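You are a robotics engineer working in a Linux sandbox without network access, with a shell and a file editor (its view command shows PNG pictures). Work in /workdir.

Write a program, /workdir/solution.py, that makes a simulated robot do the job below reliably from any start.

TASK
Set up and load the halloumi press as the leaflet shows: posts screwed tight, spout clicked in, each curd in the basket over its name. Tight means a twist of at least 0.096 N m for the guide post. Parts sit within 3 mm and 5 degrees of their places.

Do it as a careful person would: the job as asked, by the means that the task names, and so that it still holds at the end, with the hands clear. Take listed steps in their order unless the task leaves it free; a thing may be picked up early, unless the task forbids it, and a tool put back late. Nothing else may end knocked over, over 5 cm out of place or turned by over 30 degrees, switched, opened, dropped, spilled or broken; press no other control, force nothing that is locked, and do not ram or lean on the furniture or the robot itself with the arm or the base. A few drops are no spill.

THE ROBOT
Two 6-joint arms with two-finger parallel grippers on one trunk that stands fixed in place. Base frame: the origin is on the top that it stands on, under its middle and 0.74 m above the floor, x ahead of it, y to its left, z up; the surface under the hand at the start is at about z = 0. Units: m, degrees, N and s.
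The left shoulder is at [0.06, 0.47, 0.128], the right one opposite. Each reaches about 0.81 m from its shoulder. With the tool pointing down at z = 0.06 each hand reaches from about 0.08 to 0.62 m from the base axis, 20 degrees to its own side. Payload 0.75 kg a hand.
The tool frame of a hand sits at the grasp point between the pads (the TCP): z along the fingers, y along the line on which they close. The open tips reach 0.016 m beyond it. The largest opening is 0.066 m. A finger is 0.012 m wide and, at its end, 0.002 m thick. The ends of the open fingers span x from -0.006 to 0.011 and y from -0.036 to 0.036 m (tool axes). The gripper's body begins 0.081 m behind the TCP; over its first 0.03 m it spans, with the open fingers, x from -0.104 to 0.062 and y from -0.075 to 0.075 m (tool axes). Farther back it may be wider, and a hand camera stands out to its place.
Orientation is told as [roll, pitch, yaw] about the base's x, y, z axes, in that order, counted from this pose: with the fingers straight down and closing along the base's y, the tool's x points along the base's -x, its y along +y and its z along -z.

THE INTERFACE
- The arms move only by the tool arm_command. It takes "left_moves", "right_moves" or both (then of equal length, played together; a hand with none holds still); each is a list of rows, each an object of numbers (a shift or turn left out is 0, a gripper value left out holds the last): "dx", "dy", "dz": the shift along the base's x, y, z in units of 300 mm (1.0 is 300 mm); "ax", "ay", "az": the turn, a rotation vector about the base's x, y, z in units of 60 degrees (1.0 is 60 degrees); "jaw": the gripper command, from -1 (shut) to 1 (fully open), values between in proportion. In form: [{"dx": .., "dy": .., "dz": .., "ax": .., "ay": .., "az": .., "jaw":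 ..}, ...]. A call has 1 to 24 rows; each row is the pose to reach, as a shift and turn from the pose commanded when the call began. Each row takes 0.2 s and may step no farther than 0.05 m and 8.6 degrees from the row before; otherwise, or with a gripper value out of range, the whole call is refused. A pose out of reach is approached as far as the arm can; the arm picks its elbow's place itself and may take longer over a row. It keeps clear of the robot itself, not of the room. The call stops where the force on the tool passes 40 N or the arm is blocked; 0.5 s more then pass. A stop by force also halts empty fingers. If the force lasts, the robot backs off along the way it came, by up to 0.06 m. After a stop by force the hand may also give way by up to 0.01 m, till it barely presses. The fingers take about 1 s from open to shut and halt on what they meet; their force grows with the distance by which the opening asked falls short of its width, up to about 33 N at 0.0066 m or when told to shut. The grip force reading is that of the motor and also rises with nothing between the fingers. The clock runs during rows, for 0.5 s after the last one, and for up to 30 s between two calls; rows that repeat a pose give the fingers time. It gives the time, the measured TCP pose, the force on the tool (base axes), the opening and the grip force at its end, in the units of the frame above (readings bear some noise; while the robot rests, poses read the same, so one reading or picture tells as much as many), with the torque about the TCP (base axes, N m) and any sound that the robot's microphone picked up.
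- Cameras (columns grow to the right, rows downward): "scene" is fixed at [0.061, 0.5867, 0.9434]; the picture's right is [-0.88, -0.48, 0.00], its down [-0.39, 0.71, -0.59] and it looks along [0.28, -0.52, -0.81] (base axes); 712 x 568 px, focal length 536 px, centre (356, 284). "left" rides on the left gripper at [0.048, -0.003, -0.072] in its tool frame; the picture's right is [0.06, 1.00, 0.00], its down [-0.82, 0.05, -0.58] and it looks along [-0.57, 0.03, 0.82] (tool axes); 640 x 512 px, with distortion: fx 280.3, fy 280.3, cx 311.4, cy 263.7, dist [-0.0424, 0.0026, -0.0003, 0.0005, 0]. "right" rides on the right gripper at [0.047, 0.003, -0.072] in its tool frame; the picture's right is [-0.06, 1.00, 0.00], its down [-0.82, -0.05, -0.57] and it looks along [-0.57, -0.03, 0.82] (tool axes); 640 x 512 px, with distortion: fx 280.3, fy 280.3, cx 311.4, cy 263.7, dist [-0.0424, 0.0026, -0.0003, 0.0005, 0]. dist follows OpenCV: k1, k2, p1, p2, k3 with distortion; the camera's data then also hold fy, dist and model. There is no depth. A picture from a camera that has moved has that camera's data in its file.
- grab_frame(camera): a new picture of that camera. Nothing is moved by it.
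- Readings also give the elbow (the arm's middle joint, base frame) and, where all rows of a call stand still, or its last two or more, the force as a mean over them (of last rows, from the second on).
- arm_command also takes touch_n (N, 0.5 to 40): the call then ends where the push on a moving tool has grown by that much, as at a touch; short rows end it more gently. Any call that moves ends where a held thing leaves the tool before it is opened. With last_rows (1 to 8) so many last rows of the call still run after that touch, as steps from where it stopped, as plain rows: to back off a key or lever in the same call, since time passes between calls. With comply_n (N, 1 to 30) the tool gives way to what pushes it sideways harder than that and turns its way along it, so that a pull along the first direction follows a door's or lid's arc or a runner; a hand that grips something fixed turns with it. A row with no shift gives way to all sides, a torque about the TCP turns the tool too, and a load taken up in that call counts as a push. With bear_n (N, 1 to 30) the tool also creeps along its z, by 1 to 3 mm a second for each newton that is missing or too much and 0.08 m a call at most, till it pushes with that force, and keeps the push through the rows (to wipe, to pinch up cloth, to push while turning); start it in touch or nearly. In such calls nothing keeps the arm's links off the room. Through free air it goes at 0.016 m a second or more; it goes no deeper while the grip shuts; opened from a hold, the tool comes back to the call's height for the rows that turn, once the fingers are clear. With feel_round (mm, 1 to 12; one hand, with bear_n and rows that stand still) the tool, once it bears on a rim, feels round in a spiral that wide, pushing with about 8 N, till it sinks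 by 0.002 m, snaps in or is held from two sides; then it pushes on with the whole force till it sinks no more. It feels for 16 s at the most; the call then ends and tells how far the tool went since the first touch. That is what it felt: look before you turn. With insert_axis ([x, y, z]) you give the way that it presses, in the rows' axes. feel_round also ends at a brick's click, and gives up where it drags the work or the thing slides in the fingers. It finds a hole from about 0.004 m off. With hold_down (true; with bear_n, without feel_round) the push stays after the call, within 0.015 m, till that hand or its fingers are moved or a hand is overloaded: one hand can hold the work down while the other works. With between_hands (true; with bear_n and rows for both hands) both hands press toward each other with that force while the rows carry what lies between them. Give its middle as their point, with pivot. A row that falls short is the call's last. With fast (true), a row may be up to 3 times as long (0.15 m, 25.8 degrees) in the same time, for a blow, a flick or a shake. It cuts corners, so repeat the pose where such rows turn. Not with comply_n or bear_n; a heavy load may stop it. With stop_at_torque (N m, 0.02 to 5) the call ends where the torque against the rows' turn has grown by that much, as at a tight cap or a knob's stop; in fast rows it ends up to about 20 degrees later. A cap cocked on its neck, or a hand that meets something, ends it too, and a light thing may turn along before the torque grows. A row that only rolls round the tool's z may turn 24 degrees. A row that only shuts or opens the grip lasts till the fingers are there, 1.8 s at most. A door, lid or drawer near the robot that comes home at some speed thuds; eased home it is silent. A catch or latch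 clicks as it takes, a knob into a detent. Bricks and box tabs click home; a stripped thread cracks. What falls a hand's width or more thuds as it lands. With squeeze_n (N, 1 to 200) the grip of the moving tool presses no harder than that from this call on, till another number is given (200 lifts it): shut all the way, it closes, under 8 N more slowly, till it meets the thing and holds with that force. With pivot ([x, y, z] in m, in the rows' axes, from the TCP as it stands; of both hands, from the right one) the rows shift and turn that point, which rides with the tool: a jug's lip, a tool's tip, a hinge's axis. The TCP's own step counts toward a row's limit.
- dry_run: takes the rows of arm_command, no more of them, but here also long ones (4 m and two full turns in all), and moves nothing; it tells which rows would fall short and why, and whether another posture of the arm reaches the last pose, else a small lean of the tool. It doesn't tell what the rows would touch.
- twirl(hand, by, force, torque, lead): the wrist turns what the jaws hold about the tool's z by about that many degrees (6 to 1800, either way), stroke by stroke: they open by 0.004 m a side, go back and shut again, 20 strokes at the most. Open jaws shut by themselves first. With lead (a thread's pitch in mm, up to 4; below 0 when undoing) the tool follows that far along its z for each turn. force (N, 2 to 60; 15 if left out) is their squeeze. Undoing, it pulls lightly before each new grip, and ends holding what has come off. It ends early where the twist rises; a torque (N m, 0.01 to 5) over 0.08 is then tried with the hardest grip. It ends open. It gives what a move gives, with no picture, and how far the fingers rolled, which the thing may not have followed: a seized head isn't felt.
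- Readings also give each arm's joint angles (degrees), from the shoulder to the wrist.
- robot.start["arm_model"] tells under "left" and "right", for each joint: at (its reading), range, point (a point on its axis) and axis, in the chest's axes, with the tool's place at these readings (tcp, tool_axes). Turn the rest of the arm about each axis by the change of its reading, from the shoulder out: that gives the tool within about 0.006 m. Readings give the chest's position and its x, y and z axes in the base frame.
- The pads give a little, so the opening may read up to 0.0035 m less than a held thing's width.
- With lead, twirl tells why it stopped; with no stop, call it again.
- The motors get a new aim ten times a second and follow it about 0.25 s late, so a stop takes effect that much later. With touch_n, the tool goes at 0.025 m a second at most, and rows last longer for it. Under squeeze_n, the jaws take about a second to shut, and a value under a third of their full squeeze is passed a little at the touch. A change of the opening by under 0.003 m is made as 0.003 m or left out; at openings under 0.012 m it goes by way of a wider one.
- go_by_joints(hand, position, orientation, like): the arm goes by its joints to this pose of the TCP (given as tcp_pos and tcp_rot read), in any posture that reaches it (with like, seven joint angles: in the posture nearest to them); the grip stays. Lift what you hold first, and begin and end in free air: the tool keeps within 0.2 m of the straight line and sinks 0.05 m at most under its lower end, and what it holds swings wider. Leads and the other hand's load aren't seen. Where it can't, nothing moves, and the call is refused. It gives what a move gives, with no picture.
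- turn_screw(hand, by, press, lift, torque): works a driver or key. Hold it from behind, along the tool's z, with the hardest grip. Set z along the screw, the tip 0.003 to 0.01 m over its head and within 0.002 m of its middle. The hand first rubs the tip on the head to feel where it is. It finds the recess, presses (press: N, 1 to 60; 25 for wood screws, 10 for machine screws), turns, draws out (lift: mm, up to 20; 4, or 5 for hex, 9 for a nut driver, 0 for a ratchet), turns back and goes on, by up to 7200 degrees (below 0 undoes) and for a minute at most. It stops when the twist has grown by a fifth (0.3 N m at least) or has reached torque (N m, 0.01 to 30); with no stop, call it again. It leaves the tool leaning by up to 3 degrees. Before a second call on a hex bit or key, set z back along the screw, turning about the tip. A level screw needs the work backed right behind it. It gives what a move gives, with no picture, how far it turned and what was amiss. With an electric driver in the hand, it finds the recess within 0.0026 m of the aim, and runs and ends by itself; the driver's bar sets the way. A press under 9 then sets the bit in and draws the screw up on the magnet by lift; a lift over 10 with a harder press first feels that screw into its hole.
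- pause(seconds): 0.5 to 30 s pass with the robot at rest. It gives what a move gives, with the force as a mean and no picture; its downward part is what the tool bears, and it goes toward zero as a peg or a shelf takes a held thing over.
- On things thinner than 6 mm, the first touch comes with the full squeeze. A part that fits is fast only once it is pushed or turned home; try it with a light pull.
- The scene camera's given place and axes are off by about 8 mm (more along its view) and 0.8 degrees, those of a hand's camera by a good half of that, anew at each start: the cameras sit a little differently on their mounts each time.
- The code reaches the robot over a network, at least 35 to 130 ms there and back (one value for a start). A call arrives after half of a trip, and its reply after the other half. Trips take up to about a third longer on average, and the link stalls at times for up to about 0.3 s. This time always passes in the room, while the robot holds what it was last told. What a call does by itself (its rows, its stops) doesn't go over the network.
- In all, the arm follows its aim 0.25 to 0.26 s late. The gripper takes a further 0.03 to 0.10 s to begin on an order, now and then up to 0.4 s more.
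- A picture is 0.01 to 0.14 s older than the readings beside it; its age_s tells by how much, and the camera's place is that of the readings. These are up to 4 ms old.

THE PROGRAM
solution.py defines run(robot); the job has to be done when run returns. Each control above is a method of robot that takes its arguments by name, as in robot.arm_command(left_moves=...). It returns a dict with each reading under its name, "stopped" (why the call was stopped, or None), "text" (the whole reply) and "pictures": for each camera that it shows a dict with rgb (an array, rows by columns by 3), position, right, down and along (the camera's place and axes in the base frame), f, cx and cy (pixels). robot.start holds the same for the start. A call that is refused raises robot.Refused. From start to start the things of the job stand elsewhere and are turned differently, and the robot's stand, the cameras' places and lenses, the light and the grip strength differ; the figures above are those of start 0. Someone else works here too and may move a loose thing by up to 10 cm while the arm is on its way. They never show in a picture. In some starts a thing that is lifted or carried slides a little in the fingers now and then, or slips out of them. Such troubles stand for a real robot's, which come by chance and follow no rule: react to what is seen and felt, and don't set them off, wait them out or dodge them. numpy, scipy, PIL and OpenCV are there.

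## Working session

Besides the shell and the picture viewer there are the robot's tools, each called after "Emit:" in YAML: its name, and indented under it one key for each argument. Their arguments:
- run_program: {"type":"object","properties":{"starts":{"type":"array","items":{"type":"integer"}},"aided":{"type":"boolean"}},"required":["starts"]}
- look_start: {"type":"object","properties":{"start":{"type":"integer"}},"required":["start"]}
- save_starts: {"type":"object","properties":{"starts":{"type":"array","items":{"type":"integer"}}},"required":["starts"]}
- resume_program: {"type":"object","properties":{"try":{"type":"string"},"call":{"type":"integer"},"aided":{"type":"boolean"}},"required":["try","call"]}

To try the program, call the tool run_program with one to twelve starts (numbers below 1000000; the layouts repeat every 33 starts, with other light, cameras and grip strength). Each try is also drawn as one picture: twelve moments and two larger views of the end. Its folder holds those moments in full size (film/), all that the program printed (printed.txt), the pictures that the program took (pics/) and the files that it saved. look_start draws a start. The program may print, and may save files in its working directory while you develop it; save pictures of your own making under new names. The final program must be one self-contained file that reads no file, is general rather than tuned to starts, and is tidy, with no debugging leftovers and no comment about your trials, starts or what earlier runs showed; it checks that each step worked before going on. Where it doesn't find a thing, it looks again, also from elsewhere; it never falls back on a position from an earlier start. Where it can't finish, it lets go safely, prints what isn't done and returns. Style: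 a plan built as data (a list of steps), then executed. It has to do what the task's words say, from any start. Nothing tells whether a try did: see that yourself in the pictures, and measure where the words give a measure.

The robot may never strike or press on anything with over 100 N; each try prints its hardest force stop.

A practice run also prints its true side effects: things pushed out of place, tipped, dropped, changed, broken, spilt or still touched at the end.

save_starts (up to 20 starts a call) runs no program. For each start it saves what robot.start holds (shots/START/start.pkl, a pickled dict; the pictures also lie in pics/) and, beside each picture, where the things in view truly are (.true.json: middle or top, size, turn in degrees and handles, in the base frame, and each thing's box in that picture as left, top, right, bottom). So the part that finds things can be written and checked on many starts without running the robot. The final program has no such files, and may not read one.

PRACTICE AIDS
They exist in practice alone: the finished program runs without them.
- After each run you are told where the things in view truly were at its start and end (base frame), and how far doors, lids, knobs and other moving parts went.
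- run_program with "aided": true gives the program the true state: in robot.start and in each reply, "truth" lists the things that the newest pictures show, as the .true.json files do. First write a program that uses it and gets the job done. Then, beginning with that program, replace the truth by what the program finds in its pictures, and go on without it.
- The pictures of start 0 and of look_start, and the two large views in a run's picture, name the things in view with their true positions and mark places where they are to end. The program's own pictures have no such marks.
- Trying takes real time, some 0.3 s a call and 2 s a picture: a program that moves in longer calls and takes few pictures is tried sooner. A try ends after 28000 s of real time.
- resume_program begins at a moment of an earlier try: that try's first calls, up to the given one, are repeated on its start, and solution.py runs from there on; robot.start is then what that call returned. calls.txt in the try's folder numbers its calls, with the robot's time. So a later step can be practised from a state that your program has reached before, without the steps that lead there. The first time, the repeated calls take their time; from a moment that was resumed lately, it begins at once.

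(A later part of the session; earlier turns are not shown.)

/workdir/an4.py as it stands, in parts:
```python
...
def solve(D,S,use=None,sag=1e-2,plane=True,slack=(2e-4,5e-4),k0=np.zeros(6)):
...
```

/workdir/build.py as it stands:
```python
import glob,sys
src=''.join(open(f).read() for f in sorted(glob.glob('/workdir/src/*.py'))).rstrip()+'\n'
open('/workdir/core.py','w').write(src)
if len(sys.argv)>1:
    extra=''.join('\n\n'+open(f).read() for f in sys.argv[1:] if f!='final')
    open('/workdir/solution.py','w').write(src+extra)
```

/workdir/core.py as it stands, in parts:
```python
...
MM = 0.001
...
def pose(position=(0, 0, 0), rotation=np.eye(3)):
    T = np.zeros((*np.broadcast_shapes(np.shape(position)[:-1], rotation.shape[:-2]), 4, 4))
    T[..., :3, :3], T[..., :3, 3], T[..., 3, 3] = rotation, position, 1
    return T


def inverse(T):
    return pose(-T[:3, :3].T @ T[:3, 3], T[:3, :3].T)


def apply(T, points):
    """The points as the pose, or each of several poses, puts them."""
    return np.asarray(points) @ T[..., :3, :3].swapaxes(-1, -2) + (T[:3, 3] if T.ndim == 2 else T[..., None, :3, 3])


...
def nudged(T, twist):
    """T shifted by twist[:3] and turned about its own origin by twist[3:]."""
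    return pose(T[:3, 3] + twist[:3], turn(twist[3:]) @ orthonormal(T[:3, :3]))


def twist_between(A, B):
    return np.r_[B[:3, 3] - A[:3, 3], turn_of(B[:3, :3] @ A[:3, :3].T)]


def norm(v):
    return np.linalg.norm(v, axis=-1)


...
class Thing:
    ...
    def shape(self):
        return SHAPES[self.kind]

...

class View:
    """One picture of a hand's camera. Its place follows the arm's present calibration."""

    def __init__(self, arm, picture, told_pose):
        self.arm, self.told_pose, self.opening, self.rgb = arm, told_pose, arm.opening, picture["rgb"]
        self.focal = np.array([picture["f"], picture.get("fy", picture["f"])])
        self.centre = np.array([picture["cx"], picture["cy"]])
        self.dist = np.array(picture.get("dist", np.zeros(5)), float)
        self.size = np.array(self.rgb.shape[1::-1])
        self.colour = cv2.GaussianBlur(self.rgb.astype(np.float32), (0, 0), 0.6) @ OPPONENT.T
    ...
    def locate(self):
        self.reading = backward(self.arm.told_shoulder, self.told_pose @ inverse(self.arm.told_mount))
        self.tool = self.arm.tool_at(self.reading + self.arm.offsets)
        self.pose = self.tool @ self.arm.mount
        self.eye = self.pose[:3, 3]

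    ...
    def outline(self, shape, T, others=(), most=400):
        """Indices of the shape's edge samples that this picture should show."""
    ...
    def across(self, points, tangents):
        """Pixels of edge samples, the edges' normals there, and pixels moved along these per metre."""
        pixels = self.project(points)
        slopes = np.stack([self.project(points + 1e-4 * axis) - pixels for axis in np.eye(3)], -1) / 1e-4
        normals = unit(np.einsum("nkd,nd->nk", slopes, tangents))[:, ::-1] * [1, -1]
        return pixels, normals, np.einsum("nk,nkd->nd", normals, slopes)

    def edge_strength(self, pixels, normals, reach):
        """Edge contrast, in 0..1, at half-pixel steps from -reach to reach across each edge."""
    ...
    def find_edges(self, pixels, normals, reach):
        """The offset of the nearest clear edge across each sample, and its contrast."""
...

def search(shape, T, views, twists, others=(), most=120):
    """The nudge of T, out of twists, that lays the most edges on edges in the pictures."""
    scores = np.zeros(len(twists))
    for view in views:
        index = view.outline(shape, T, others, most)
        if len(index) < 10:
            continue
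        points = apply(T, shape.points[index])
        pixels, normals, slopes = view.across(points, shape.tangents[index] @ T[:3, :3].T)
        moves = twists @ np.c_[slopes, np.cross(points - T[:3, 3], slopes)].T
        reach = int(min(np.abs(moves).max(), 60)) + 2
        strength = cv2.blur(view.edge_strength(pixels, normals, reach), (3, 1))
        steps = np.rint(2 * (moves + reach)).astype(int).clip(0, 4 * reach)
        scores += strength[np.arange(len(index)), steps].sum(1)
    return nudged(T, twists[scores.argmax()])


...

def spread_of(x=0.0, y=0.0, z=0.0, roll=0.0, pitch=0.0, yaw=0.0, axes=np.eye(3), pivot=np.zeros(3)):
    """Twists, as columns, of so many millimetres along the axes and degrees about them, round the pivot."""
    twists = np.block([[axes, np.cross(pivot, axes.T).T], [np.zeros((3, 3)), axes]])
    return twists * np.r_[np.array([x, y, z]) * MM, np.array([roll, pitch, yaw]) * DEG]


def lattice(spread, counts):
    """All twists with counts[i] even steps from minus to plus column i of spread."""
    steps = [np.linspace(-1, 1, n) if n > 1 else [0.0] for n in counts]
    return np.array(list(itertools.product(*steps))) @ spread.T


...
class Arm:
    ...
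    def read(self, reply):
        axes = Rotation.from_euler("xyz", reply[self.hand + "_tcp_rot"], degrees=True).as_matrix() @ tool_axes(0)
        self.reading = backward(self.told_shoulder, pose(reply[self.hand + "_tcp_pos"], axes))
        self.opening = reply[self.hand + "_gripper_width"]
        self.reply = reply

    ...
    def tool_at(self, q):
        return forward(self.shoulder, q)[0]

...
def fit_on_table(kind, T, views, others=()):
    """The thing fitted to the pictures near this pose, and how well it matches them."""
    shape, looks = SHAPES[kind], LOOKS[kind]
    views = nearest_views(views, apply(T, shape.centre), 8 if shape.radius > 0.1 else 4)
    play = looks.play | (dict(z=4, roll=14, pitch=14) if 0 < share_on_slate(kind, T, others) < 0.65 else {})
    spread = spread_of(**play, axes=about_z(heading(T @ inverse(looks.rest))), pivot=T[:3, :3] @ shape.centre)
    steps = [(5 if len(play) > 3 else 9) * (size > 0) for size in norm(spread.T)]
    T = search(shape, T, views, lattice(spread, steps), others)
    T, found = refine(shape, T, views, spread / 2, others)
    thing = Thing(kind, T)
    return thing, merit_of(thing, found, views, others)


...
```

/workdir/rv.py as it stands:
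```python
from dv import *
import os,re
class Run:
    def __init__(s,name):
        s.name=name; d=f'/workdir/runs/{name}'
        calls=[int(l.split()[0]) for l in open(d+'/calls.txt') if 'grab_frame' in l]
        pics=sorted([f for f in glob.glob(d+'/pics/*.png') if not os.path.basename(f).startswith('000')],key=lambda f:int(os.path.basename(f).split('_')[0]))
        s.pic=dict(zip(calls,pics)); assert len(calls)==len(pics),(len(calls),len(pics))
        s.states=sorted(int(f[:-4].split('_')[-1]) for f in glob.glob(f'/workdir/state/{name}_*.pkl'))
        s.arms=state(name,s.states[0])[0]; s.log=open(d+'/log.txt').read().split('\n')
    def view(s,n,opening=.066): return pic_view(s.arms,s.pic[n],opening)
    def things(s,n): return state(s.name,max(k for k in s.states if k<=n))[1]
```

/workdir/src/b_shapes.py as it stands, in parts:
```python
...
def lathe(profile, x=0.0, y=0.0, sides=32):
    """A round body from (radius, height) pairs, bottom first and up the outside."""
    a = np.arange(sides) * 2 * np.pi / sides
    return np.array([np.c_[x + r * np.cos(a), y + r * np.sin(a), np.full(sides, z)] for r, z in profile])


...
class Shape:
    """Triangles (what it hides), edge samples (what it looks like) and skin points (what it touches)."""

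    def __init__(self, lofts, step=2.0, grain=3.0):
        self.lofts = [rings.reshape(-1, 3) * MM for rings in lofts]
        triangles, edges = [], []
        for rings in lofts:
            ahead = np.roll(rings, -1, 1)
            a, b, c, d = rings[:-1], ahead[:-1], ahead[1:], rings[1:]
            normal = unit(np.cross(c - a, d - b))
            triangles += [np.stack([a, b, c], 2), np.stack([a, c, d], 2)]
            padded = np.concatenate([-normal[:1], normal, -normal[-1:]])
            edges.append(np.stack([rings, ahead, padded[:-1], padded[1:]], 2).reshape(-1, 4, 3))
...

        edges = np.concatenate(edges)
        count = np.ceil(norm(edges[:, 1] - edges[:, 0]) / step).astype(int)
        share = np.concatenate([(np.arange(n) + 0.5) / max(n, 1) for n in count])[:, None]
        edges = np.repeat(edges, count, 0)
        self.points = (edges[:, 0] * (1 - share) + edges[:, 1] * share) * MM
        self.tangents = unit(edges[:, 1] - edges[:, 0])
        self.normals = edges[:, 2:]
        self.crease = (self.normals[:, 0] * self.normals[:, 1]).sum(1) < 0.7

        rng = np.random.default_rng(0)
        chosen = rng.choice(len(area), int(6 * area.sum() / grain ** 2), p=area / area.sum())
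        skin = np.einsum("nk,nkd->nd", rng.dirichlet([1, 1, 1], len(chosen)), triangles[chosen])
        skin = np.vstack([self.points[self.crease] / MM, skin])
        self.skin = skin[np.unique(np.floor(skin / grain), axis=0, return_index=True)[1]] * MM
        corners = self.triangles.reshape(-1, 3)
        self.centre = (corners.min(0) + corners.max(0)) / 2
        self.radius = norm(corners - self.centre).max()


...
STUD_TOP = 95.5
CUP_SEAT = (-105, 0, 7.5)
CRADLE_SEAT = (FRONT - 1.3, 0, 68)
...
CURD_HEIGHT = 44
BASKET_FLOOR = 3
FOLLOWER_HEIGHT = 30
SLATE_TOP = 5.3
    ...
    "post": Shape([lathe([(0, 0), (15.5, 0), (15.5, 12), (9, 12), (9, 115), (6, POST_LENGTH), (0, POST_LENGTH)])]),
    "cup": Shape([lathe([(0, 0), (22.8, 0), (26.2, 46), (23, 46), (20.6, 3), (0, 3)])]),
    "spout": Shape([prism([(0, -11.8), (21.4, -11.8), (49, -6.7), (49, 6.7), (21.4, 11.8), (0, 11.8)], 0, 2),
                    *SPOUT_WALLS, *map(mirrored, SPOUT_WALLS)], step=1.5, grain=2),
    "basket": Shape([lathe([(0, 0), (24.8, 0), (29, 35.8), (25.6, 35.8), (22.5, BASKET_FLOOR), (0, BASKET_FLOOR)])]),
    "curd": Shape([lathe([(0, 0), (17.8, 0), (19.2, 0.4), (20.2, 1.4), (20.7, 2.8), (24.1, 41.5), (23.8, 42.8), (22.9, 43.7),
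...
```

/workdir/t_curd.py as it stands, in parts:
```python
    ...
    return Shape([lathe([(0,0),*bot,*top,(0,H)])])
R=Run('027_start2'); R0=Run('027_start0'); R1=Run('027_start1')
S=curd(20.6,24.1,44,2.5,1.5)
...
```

View /workdir/v/m.png

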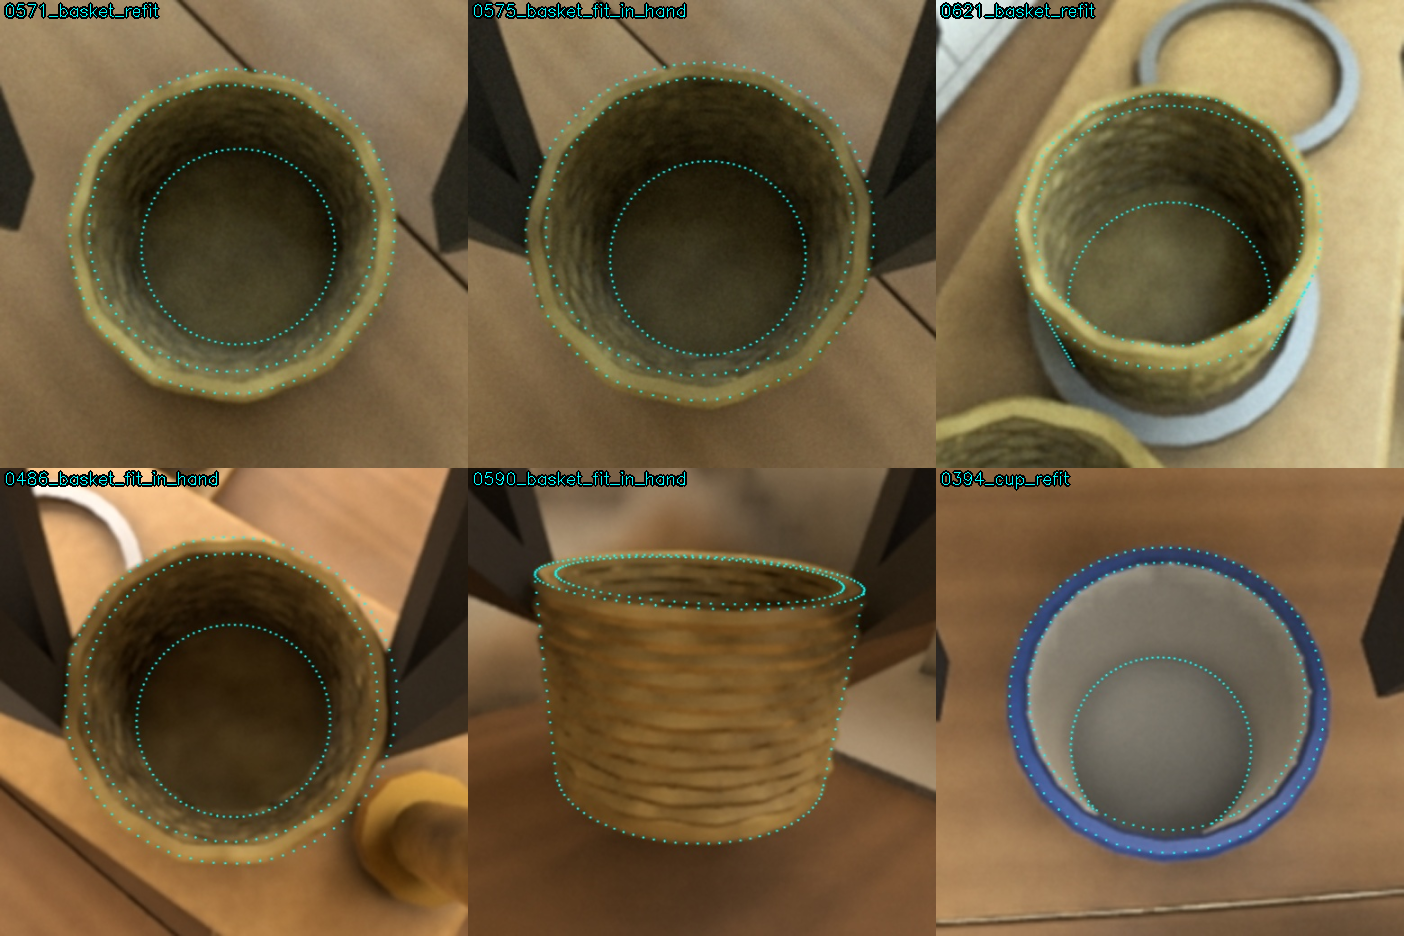

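```bash
cd /workdir; rm -rf src_bak2; cp -r src src_bak2; python3 - <<'E'
p='src/b_shapes.py'; s=open(p).read()
s=s.replace('''    """Triangles (what it hides), edge samples (what it looks like) and skin points (what it touches)."""

    def __init__(self, lofts, step=2.0, grain=3.0):''','''    """Triangles (what it hides), edge samples (what it looks like) and skin points (what it touches).
    The true edges may stray from the samples by its roughness."""

    def __init__(self, lofts, step=2.0, grain=3.0, rough=0.15):''')
s=s.replace('''.sum(1) < 0.7

''','''.sum(1) < 0.7
        self.rough = np.full(len(edges), rough * MM)

''')
s=s.replace('''    "cup": Shape([lathe([(0, 0), (22.8, 0), (26.2, 46), (23, 46), (20.6, 3), (0, 3)])]),''',
'''    "cup": Shape([lathe([(0, 0), (22.8, 0), (26.2, 46), (23, 46), (20.7, 5), (20, 3.6), (18.6, 3), (0, 3)])], rough=0.3),''')
s=s.replace('''    "basket": Shape([lathe([(0, 0), (24.8, 0), (29, 35.8), (25.6, 35.8), (22.5, BASKET_FLOOR), (0, BASKET_FLOOR)])]),''',
'''    "basket": Shape([lathe([(0, 0), (24.8, 0), (28.6, 35.8), (25.6, 35.8), (22.7, 6), (22, 4.4), (20.5, BASKET_FLOOR),
                            (0, BASKET_FLOOR)])], rough=0.6),''')
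s=s.replace("BASKET_FLOOR = 3\n","BASKET_FLOOR = 3.7\n").replace("CUP_SEAT = (-105, 0, 7.5)","CUP_SEAT = (-105, 0, 8.7)")
open(p,'w').write(s)

p='src/c_sight.py'; s=open(p).read()
s=s.replace('''class View:
''','''class Assembly:
    """The edges and triangles of things that move as one, in the frame of the first."""

    def __init__(self, things):
        parts = [(thing.shape, inverse(things[0].pose) @ thing.pose) for thing in things]
        self.points = np.concatenate([apply(T, shape.points) for shape, T in parts])
        self.triangles = np.concatenate([apply(T, shape.triangles) for shape, T in parts])
        self.tangents = np.concatenate([shape.tangents @ T[:3, :3].T for shape, T in parts])
        self.normals = np.concatenate([shape.normals @ T[:3, :3].T for shape, T in parts])
        self.crease = np.concatenate([shape.crease for shape, _ in parts])
        self.rough = np.concatenate([shape.rough for shape, _ in parts])
        self.centre = things[0].shape.centre
        self.radius = norm(self.points - self.centre).max()


class View:
''')
s=s.replace('''        self.tool = self.arm.tool_at(self.reading + self.arm.offsets)
        self.pose = self.tool @ self.arm.mount
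''','''        self.stand_at(self.arm.tool_at(self.reading + self.arm.offsets))

    def stand_at(self, tool):
        self.tool, self.pose = tool, tool @ self.arm.mount
''')
a=s.index("def search("); b=s.index("def spread_of(")
s=s[:a]+'''def lattice(play, radius, most=6000):
    """Evenly spaced twists from minus to plus each column of play, and the step between them at that radius."""
    sizes, step = norm(play[:3].T) + radius * norm(play[3:].T), 0.8 * MM
    while np.prod(2 * np.rint(sizes / step) + 1) > most:
        step *= 1.1
    steps = [np.arange(-n, n + 1) / max(n, 1) for n in np.rint(sizes / step)]
    return np.stack(np.meshgrid(*steps), -1).reshape(-1, 6) @ play.T, step


def search(shape, T, views, play, others):
    """The nudge of T, within the play, that lays the most edges on edges in the pictures."""
    twists, step = lattice(play, 0.6 * shape.radius)
    scores = np.zeros(len(twists))
    for view in views:
        index = view.outline(shape, T, others, 120)
        if len(index) < 10:
            continue
        points = apply(T, shape.points[index])
        pixels, normals, slopes = view.across(points, shape.tangents[index] @ T[:3, :3].T)
        moves = twists @ np.c_[slopes, np.cross(points - T[:3, 3], slopes)].T
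        reach = int(min(np.abs(moves).max(), 60)) + 2
        width = 1 + 2 * int(np.median(norm(slopes) * (step / 2 + shape.rough[index])))
        strength = cv2.blur(cv2.dilate(view.edge_strength(pixels, normals, reach), np.ones((1, width))), (width + 2, 1))
        steps = np.rint(2 * (moves + reach)).astype(int).clip(0, 4 * reach)
        scores += strength[np.arange(len(index)), steps].sum(1)
    return nudged(T, twists[scores.argmax()])


def refine(shape, T, views, doubt, others):
    """Least-squares fit of the pose to the pictures' edges.

    The columns of doubt are the twists by which the pose may be off.
    Gives the pose and the share of the expected edges that were found there.
    """
    prior, stiffness = T, np.linalg.inv(doubt @ doubt.T + 1e-12 * np.eye(6))
    for round_, reach in enumerate((4, 3, 2, 2)):
        if round_ % 2 == 0:
            outlines = [view.outline(shape, T, others) for view in views]
        if sum(map(len, outlines)) < 15:
            return T, 0.0
        samples = []
        for view, index in zip(views, outlines):
            if len(index):
                points = apply(T, shape.points[index])
                pixels, normals, slopes = view.across(points, shape.tangents[index] @ T[:3, :3].T)
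                stray = shape.rough[index] * norm(slopes)
                samples.append((np.c_[slopes, np.cross(points - T[:3, 3], slopes)], stray,
                                *view.find_edges(pixels, normals, reach + round(np.median(stray)))))
        rows, stray, offsets, contrast = map(np.concatenate, zip(*samples))
        step, error = np.zeros(6), twist_between(T, prior)
        for _ in range(4):
            miss = offsets - rows @ step
            weight = contrast ** 2 / (1 + 4 * stray ** 2) / (1 + (miss / (0.3 * reach + 2 * stray)) ** 2) ** 2
            step = np.linalg.solve((rows.T * weight) @ rows + stiffness,
                                   (rows.T * weight) @ offsets + stiffness @ error)
        T = nudged(T, step)
        found = float(np.mean((np.abs(miss) < np.hypot(1, 1.5 * stray)) * np.clip(contrast / 0.4, 0, 1) ** 2))
    return T, found


def best_fit(shape, T, views, play, doubt, others):
    """The fit that starts from T, or from the best of its nudges where that comes out clearly better."""
    near, far = [refine(shape, start, views, doubt, others) for start in (T, search(shape, T, views, play, others))]
    return far if far[1] > near[1] + 0.04 else near


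'''+s[b:]
s=s[:s.index("def lattice(spread, counts)")]
open(p,'w').write(s)

p='src/f_finding.py'; s=open(p).read()
s=s.replace('''    steps = [(5 if len(play) > 3 else 9) * (size > 0) for size in norm(spread.T)]
    T = search(shape, T, views, lattice(spread, steps), others)
    T, found = refine(shape, T, views, spread / 2, others)
''','''    T, found = refine(shape, search(shape, T, views, spread, others), views, spread / 2, others)
''')
open(p,'w').write(s)
E
python3 build.py; cat t_det.py; cat > t_bask.py <<'E'
from rv import *
import core
def basket(ro,ri,H,rb): return Shape([lathe([(0, 0), (rb, 0), (ro, H), (ri, H), (22.7, 6), (22, 4.4), (20.5, 3.7),(0, 3.7)])], rough=0.6)
sets=[]
for name in ('027_start0','027_start1','027_start2'):
    R=Run(name)
    for i,l in enumerate(R.log):
        m=re.match(r'\[(\d+)\] basket +\[(.*?)\]',l)
        if m:
            ns=[int(k[1:k.index(']')]) for k in R.log[i:i+6] if 'refit basket' in k]
            sets.append(([R.view(n) for n in ns],pose(np.r_[list(map(float,m[2].split()))[:2],0]*MM)))
for prm in [(28.6,25.6,35.8,24.8),(28.2,25.6,35.8,24.8),(29,25.6,35.8,24.8),(28.6,26,35.8,24.8),(28.6,25.2,35.8,24.8),(28.6,25.6,35.8,24.2),(28.6,25.6,35.8,25.4)]:
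    S=basket(*prm); out=[]
    for V,T in sets:
        T,f=best_fit(S,T,V,spread_of(3,3,3),spread_of(2,2,2),[])
        a,b=[refine(S,T,[v],spread_of(2,2,2),[])[0] for v in V]
        out.append(np.r_[f,T[2,3]*1e3,(b-a)[:3,3]@V[0].pose[:3,2]*1e3,norm((b-a)[:3,3])*1e3])
    print(prm,np.mean(out,0),np.std(out,0))
E
python3 t_bask.py
```

```text
from dv import *
import sys
K={'draining board':'board','whey cup':'cup','rush basket':'basket','plain curd':'curd','mint curd':'curd','chilli curd':'curd','curd follower':'follower','press beam':'beam','press weight':'weight','whey spout':'spout','guide post':'post'}
FITS=[]; _f=core.fit_on_table
def fit(*a,**k):
    r=_f(*a,**k); FITS.append(r); return r
core.fit_on_table=fit
for st in map(int,sys.argv[1:]):
    A,V=load(st); TR=truth(st); t0=time.time(); FITS.clear()
    for a in A.values(): a.table_tint=np.zeros(3,np.float32); learn_table_tint(a,[v for v in V if v.arm is a])
    known=find_things(V,dict(board=1,leaflet=1,slate=1),[])
    known+=find_things(V,{k:L.count for k,L in LOOKS.items() if k not in('board','leaflet','slate')},known)
    M=dict(FITS)
    miss=[x['name'] for x in TR if min([norm(np.array(x['centre'])[:2]-t.centre[:2]) for t in known if t.kind==K[x['name']]]+[1])>.016]
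    rej=[(t.kind,m) for t,m in FITS if t not in known and (t.kind=='board' or not any(overlaps(t,o) for o in known))]
    print(st,'%.0fs'%(time.time()-t0),'MISS' if miss else '',*miss,' '.join('%s %d %.2f/%.2f'%(k[:4],sum(t.kind==k for t in known),min([M[t] for t in known if t.kind==k]+[9]),max([m for kk,m in rej if kk==k]+[0])) for k in LOOKS),'yaw %.0f'%np.degrees(heading(known[[t.kind for t in known].index('board')].pose)),'curds',*['%.0f/%.0f'%(t.pose[2,3]*1e3,lean(t.pose)/DEG) for t in known if t.kind=='curd'],flush=True)
    pickle.dump([(t.kind,t.pose) for t in known],open(f'v/things{st}.pkl','wb'))
(28.6, 25.6, 35.8, 24.8) [0.95 0.71 0.26 0.43] [0.04 0.99 0.4  0.33]
(28.2, 25.6, 35.8, 24.8) [0.95 1.08 0.36 0.47] [0.03 1.06 0.22 0.2 ]
(29, 25.6, 35.8, 24.8) [0.95 0.23 0.12 0.39] [0.03 1.03 0.38 0.23]
(28.6, 26, 35.8, 24.8) [0.95 0.11 0.09 0.33] [0.03 0.93 0.24 0.14]
(28.6, 25.2, 35.8, 24.8) [0.93 1.23 0.35 0.52] [0.04 1.07 0.44 0.39]
(28.6, 25.6, 35.8, 24.2) [0.95 0.9  0.27 0.43] [0.04 0.96 0.32 0.24]
(28.6, 25.6, 35.8, 25.4) [0.93 0.57 0.28 0.46] [0.05 1.03 0.32 0.21]
```

```bash
cd /workdir; sed -i 's/(24.8, 0), (28.6, 35.8), (25.6, 35.8)/(24.7, 0), (28.8, 35.8), (25.9, 35.8)/' src/b_shapes.py; python3 build.py; (OMP_NUM_THREADS=1 python3 t_det.py 0 1 2 3 4 5 6 7 8 9 10 11 12 > v/d1.txt 2>&1 & OMP_NUM_THREADS=1 python3 t_det.py 13 14 15 16 17 18 19 20 21 24 28 32 > v/d2.txt 2>&1; wait); cat v/d1.txt v/d2.txt
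```

```text
0 34s  boar 1 0.93/0.58 leaf 1 0.91/0.00 slat 1 0.95/0.88 beam 1 0.91/0.00 curd 4 0.99/0.00 cup 1 1.09/0.00 weig 2 1.11/0.00 bask 4 0.87/0.00 foll 4 0.80/0.00 post 2 0.91/0.00 spou 1 1.01/0.00 yaw 0 curds 0/0 0/0 -0/0 0/0
1 34s  boar 1 0.87/0.54 leaf 1 1.00/0.00 slat 1 1.05/0.97 beam 1 0.94/0.00 curd 4 1.03/0.00 cup 1 1.10/0.00 weig 2 0.91/0.00 bask 4 0.65/0.00 foll 4 0.90/0.00 post 2 1.04/0.00 spou 1 1.01/0.29 yaw 3 curds 8/0 5/0 0/0 -0/0
2 35s  boar 1 0.75/0.51 leaf 1 0.69/0.00 slat 1 0.86/0.83 beam 1 0.89/0.00 curd 4 1.11/0.00 cup 1 0.85/0.00 weig 2 0.93/0.23 bask 4 0.74/0.00 foll 4 0.69/0.00 post 2 0.95/0.00 spou 1 0.83/0.00 yaw 5 curds 5/0 -0/0 -0/0 3/13
3 32s  boar 1 0.88/0.58 leaf 1 1.08/0.00 slat 1 1.04/0.99 beam 1 0.83/0.00 curd 4 0.96/0.00 cup 1 1.00/0.00 weig 2 1.01/0.00 bask 4 0.90/0.00 foll 4 0.82/0.00 post 2 1.01/0.00 spou 1 1.05/0.37 yaw -2 curds 0/0 0/0 0/0 0/0
4 35s  boar 1 0.87/0.56 leaf 1 1.00/0.00 slat 1 0.86/0.80 beam 1 0.96/0.00 curd 4 0.85/0.00 cup 1 1.04/0.00 weig 2 1.04/0.00 bask 4 0.89/0.00 foll 4 0.82/0.00 post 2 0.88/0.00 spou 1 1.06/0.32 yaw -5 curds 6/18 0/0 0/0 0/0
5 34s  boar 1 0.89/0.54 leaf 1 0.68/0.00 slat 1 0.97/0.90 beam 1 0.98/0.00 curd 4 1.00/0.00 cup 1 1.14/0.00 weig 2 1.06/0.00 bask 4 0.89/0.00 foll 4 0.72/0.00 post 2 0.92/0.00 spou 1 0.85/0.55 yaw -4 curds 0/0 0/0 0/0 -0/0
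6 33s  boar 1 0.82/0.50 leaf 1 0.72/0.00 slat 1 1.16/1.14 beam 1 0.92/0.00 curd 4 0.97/0.00 cup 1 1.11/0.00 weig 2 1.02/0.00 bask 4 0.82/0.00 foll 4 0.76/0.00 post 2 0.83/0.00 spou 1 0.95/0.50 yaw 1 curds 0/0 -0/0 0/0 -0/0
7 37s  boar 1 0.73/0.46 leaf 1 0.67/0.00 slat 1 0.90/0.81 beam 1 0.80/0.00 curd 4 0.87/0.00 cup 1 0.91/0.00 weig 2 0.71/0.00 bask 4 0.66/0.00 foll 4 0.82/0.00 post 2 0.92/0.00 spou 1 1.01/0.50 yaw 7 curds 0/0 0/0 0/0 -0/0
8 36s  boar 1 0.88/0.53 leaf 1 0.69/0.00 slat 1 0.95/0.93 beam 1 0.94/0.00 curd 4 0.85/0.00 cup 1 1.12/0.00 weig 2 0.99/0.00 bask 4 0.84/0.00 foll 4 0.96/0.00 post 2 0.96/0.00 spou 1 0.90/0.41 yaw 4 curds 0/0 0/0 0/0 5/0
9 39s  boar 1 0.74/0.48 leaf 1 0.84/0.00 slat 1 1.02/1.02 beam 1 0.87/0.00 curd 4 1.06/0.00 cup 1 1.12/0.00 weig 2 1.00/0.00 bask 4 0.69/0.00 foll 4 0.76/0.00 post 2 1.08/0.00 spou 1 0.81/0.46 yaw -0 curds 5/0 0/0 0/0 -0/0
10 39s  boar 1 0.87/0.58 leaf 1 0.87/0.00 slat 1 0.79/0.73 beam 1 0.81/0.00 curd 4 1.05/0.00 cup 1 1.08/0.00 weig 2 1.04/0.00 bask 4 0.94/0.00 foll 4 0.96/0.00 post 2 0.92/0.00 spou 1 0.95/0.52 yaw 1 curds 5/0 5/12 0/0 0/0
11 39s  boar 1 0.94/0.57 leaf 1 0.89/0.00 slat 1 1.11/1.03 beam 1 0.97/0.00 curd 4 1.02/0.00 cup 1 1.12/0.00 weig 2 1.07/0.35 bask 4 0.86/0.00 foll 4 0.84/0.00 post 2 0.86/0.00 spou 1 1.10/0.39 yaw -0 curds 0/0 -0/0 0/0 -0/0
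12 41s  boar 1 0.57/0.44 leaf 1 0.57/0.00 slat 1 0.90/0.81 beam 1 0.68/0.00 curd 4 1.10/0.00 cup 1 1.04/0.00 weig 2 0.74/0.00 bask 4 0.74/0.00 foll 4 0.62/0.00 post 2 0.92/0.00 spou 1 0.92/0.00 yaw 0 curds -0/0 -0/0 -0/0 -0/0
13 32s  boar 1 0.80/0.55 leaf 1 0.98/0.00 slat 1 0.77/0.74 beam 1 0.87/0.00 curd 4 0.99/0.00 cup 1 0.86/0.00 weig 2 0.90/0.36 bask 4 0.66/0.00 foll 4 0.69/0.00 post 2 1.05/0.00 spou 1 0.83/0.47 yaw -1 curds 6/15 0/0 5/0 0/0
14 34s  boar 1 0.75/0.56 leaf 1 0.78/0.00 slat 1 0.71/0.71 beam 1 0.71/0.00 curd 4 0.79/0.00 cup 1 1.13/0.00 weig 2 0.82/0.00 bask 4 0.83/0.00 foll 4 0.83/0.00 post 2 0.84/0.00 spou 1 0.99/0.54 yaw 4 curds -0/0 -0/0 -0/0 -0/0
15 35s  boar 1 0.90/0.55 leaf 1 1.03/0.00 slat 1 0.90/0.89 beam 1 0.94/0.00 curd 4 1.04/0.00 cup 1 1.01/0.00 weig 2 1.02/0.00 bask 4 0.93/0.00 foll 4 0.93/0.00 post 2 0.93/0.00 spou 1 0.96/0.00 yaw 0 curds 0/0 0/0 7/1 0/0
16 33s  boar 1 0.89/0.55 leaf 1 1.03/0.00 slat 1 0.98/0.81 beam 1 0.91/0.00 curd 4 1.04/0.00 cup 1 1.03/0.00 weig 2 0.94/0.00 bask 4 0.80/0.00 foll 4 0.89/0.00 post 2 0.99/0.00 spou 1 0.88/0.00 yaw 3 curds -0/0 0/0 -0/0 -0/0
17 33s  boar 1 0.71/0.53 leaf 1 0.76/0.00 slat 1 1.13/1.02 beam 1 0.88/0.00 curd 4 1.01/0.00 cup 1 1.03/0.00 weig 2 1.04/0.00 bask 4 0.83/0.00 foll 4 0.76/0.00 post 2 0.91/0.00 spou 1 0.79/0.55 yaw -5 curds -0/0 -0/0 -0/0 5/0
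18 34s  boar 1 0.77/0.48 leaf 1 0.75/0.00 slat 1 0.78/0.76 beam 1 0.86/0.00 curd 4 0.84/0.00 cup 1 1.09/0.00 weig 2 1.02/0.00 bask 4 0.79/0.00 foll 4 0.83/0.00 post 2 0.85/0.00 spou 1 0.76/0.58 yaw 0 curds -0/0 5/0 5/16 0/0
19 32s  boar 1 0.91/0.58 leaf 1 0.91/0.00 slat 1 0.86/0.78 beam 1 1.03/0.00 curd 4 0.88/0.00 cup 1 1.12/0.00 weig 2 0.98/0.00 bask 4 0.80/0.00 foll 4 0.94/0.00 post 2 0.94/0.00 spou 1 1.06/0.45 yaw 5 curds 0/0 0/0 0/0 5/0
20 37s  boar 1 0.78/0.49 leaf 1 0.89/0.00 slat 1 0.76/0.66 beam 1 0.88/0.00 curd 4 1.00/0.00 cup 1 1.04/0.00 weig 2 1.00/0.00 bask 4 0.79/0.00 foll 4 0.88/0.00 post 2 0.81/0.00 spou 1 0.95/0.00 yaw 0 curds 0/0 5/0 0/0 -0/0
21 35s  boar 1 0.73/0.49 leaf 1 0.65/0.00 slat 1 0.74/0.68 beam 1 0.89/0.00 curd 4 0.68/0.00 cup 1 1.01/0.00 weig 2 0.80/0.00 bask 4 0.87/0.00 foll 4 0.89/0.00 post 2 0.91/0.00 spou 1 0.86/0.35 yaw -4 curds 0/0 0/0 0/0 0/0
24 37s  boar 1 0.90/0.58 leaf 1 0.81/0.00 slat 1 1.21/1.01 beam 1 0.98/0.00 curd 4 1.07/0.00 cup 1 0.92/0.00 weig 2 1.05/0.00 bask 4 0.88/0.00 foll 4 0.80/0.00 post 2 1.00/0.00 spou 1 1.01/0.38 yaw 5 curds 6/19 0/0 0/0 0/0
28 40s  boar 1 0.83/0.55 leaf 1 0.63/0.00 slat 1 0.86/0.84 beam 1 0.93/0.00 curd 4 0.79/0.00 cup 1 1.06/0.00 weig 2 1.08/0.00 bask 4 0.78/0.00 foll 4 0.84/0.00 post 2 1.02/0.00 spou 1 0.99/0.29 yaw -0 curds 0/0 -0/0 5/0 -0/0
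32 40s  boar 1 0.86/0.49 leaf 1 1.15/0.00 slat 1 0.86/0.76 beam 1 0.95/0.00 curd 4 1.07/0.00 cup 1 1.04/0.00 weig 2 0.99/0.00 bask 4 0.69/0.00 foll 4 0.90/0.00 post 2 0.96/0.00 spou 1 0.79/0.53 yaw -177 curds 5/0 -0/0 -0/0 0/0
```

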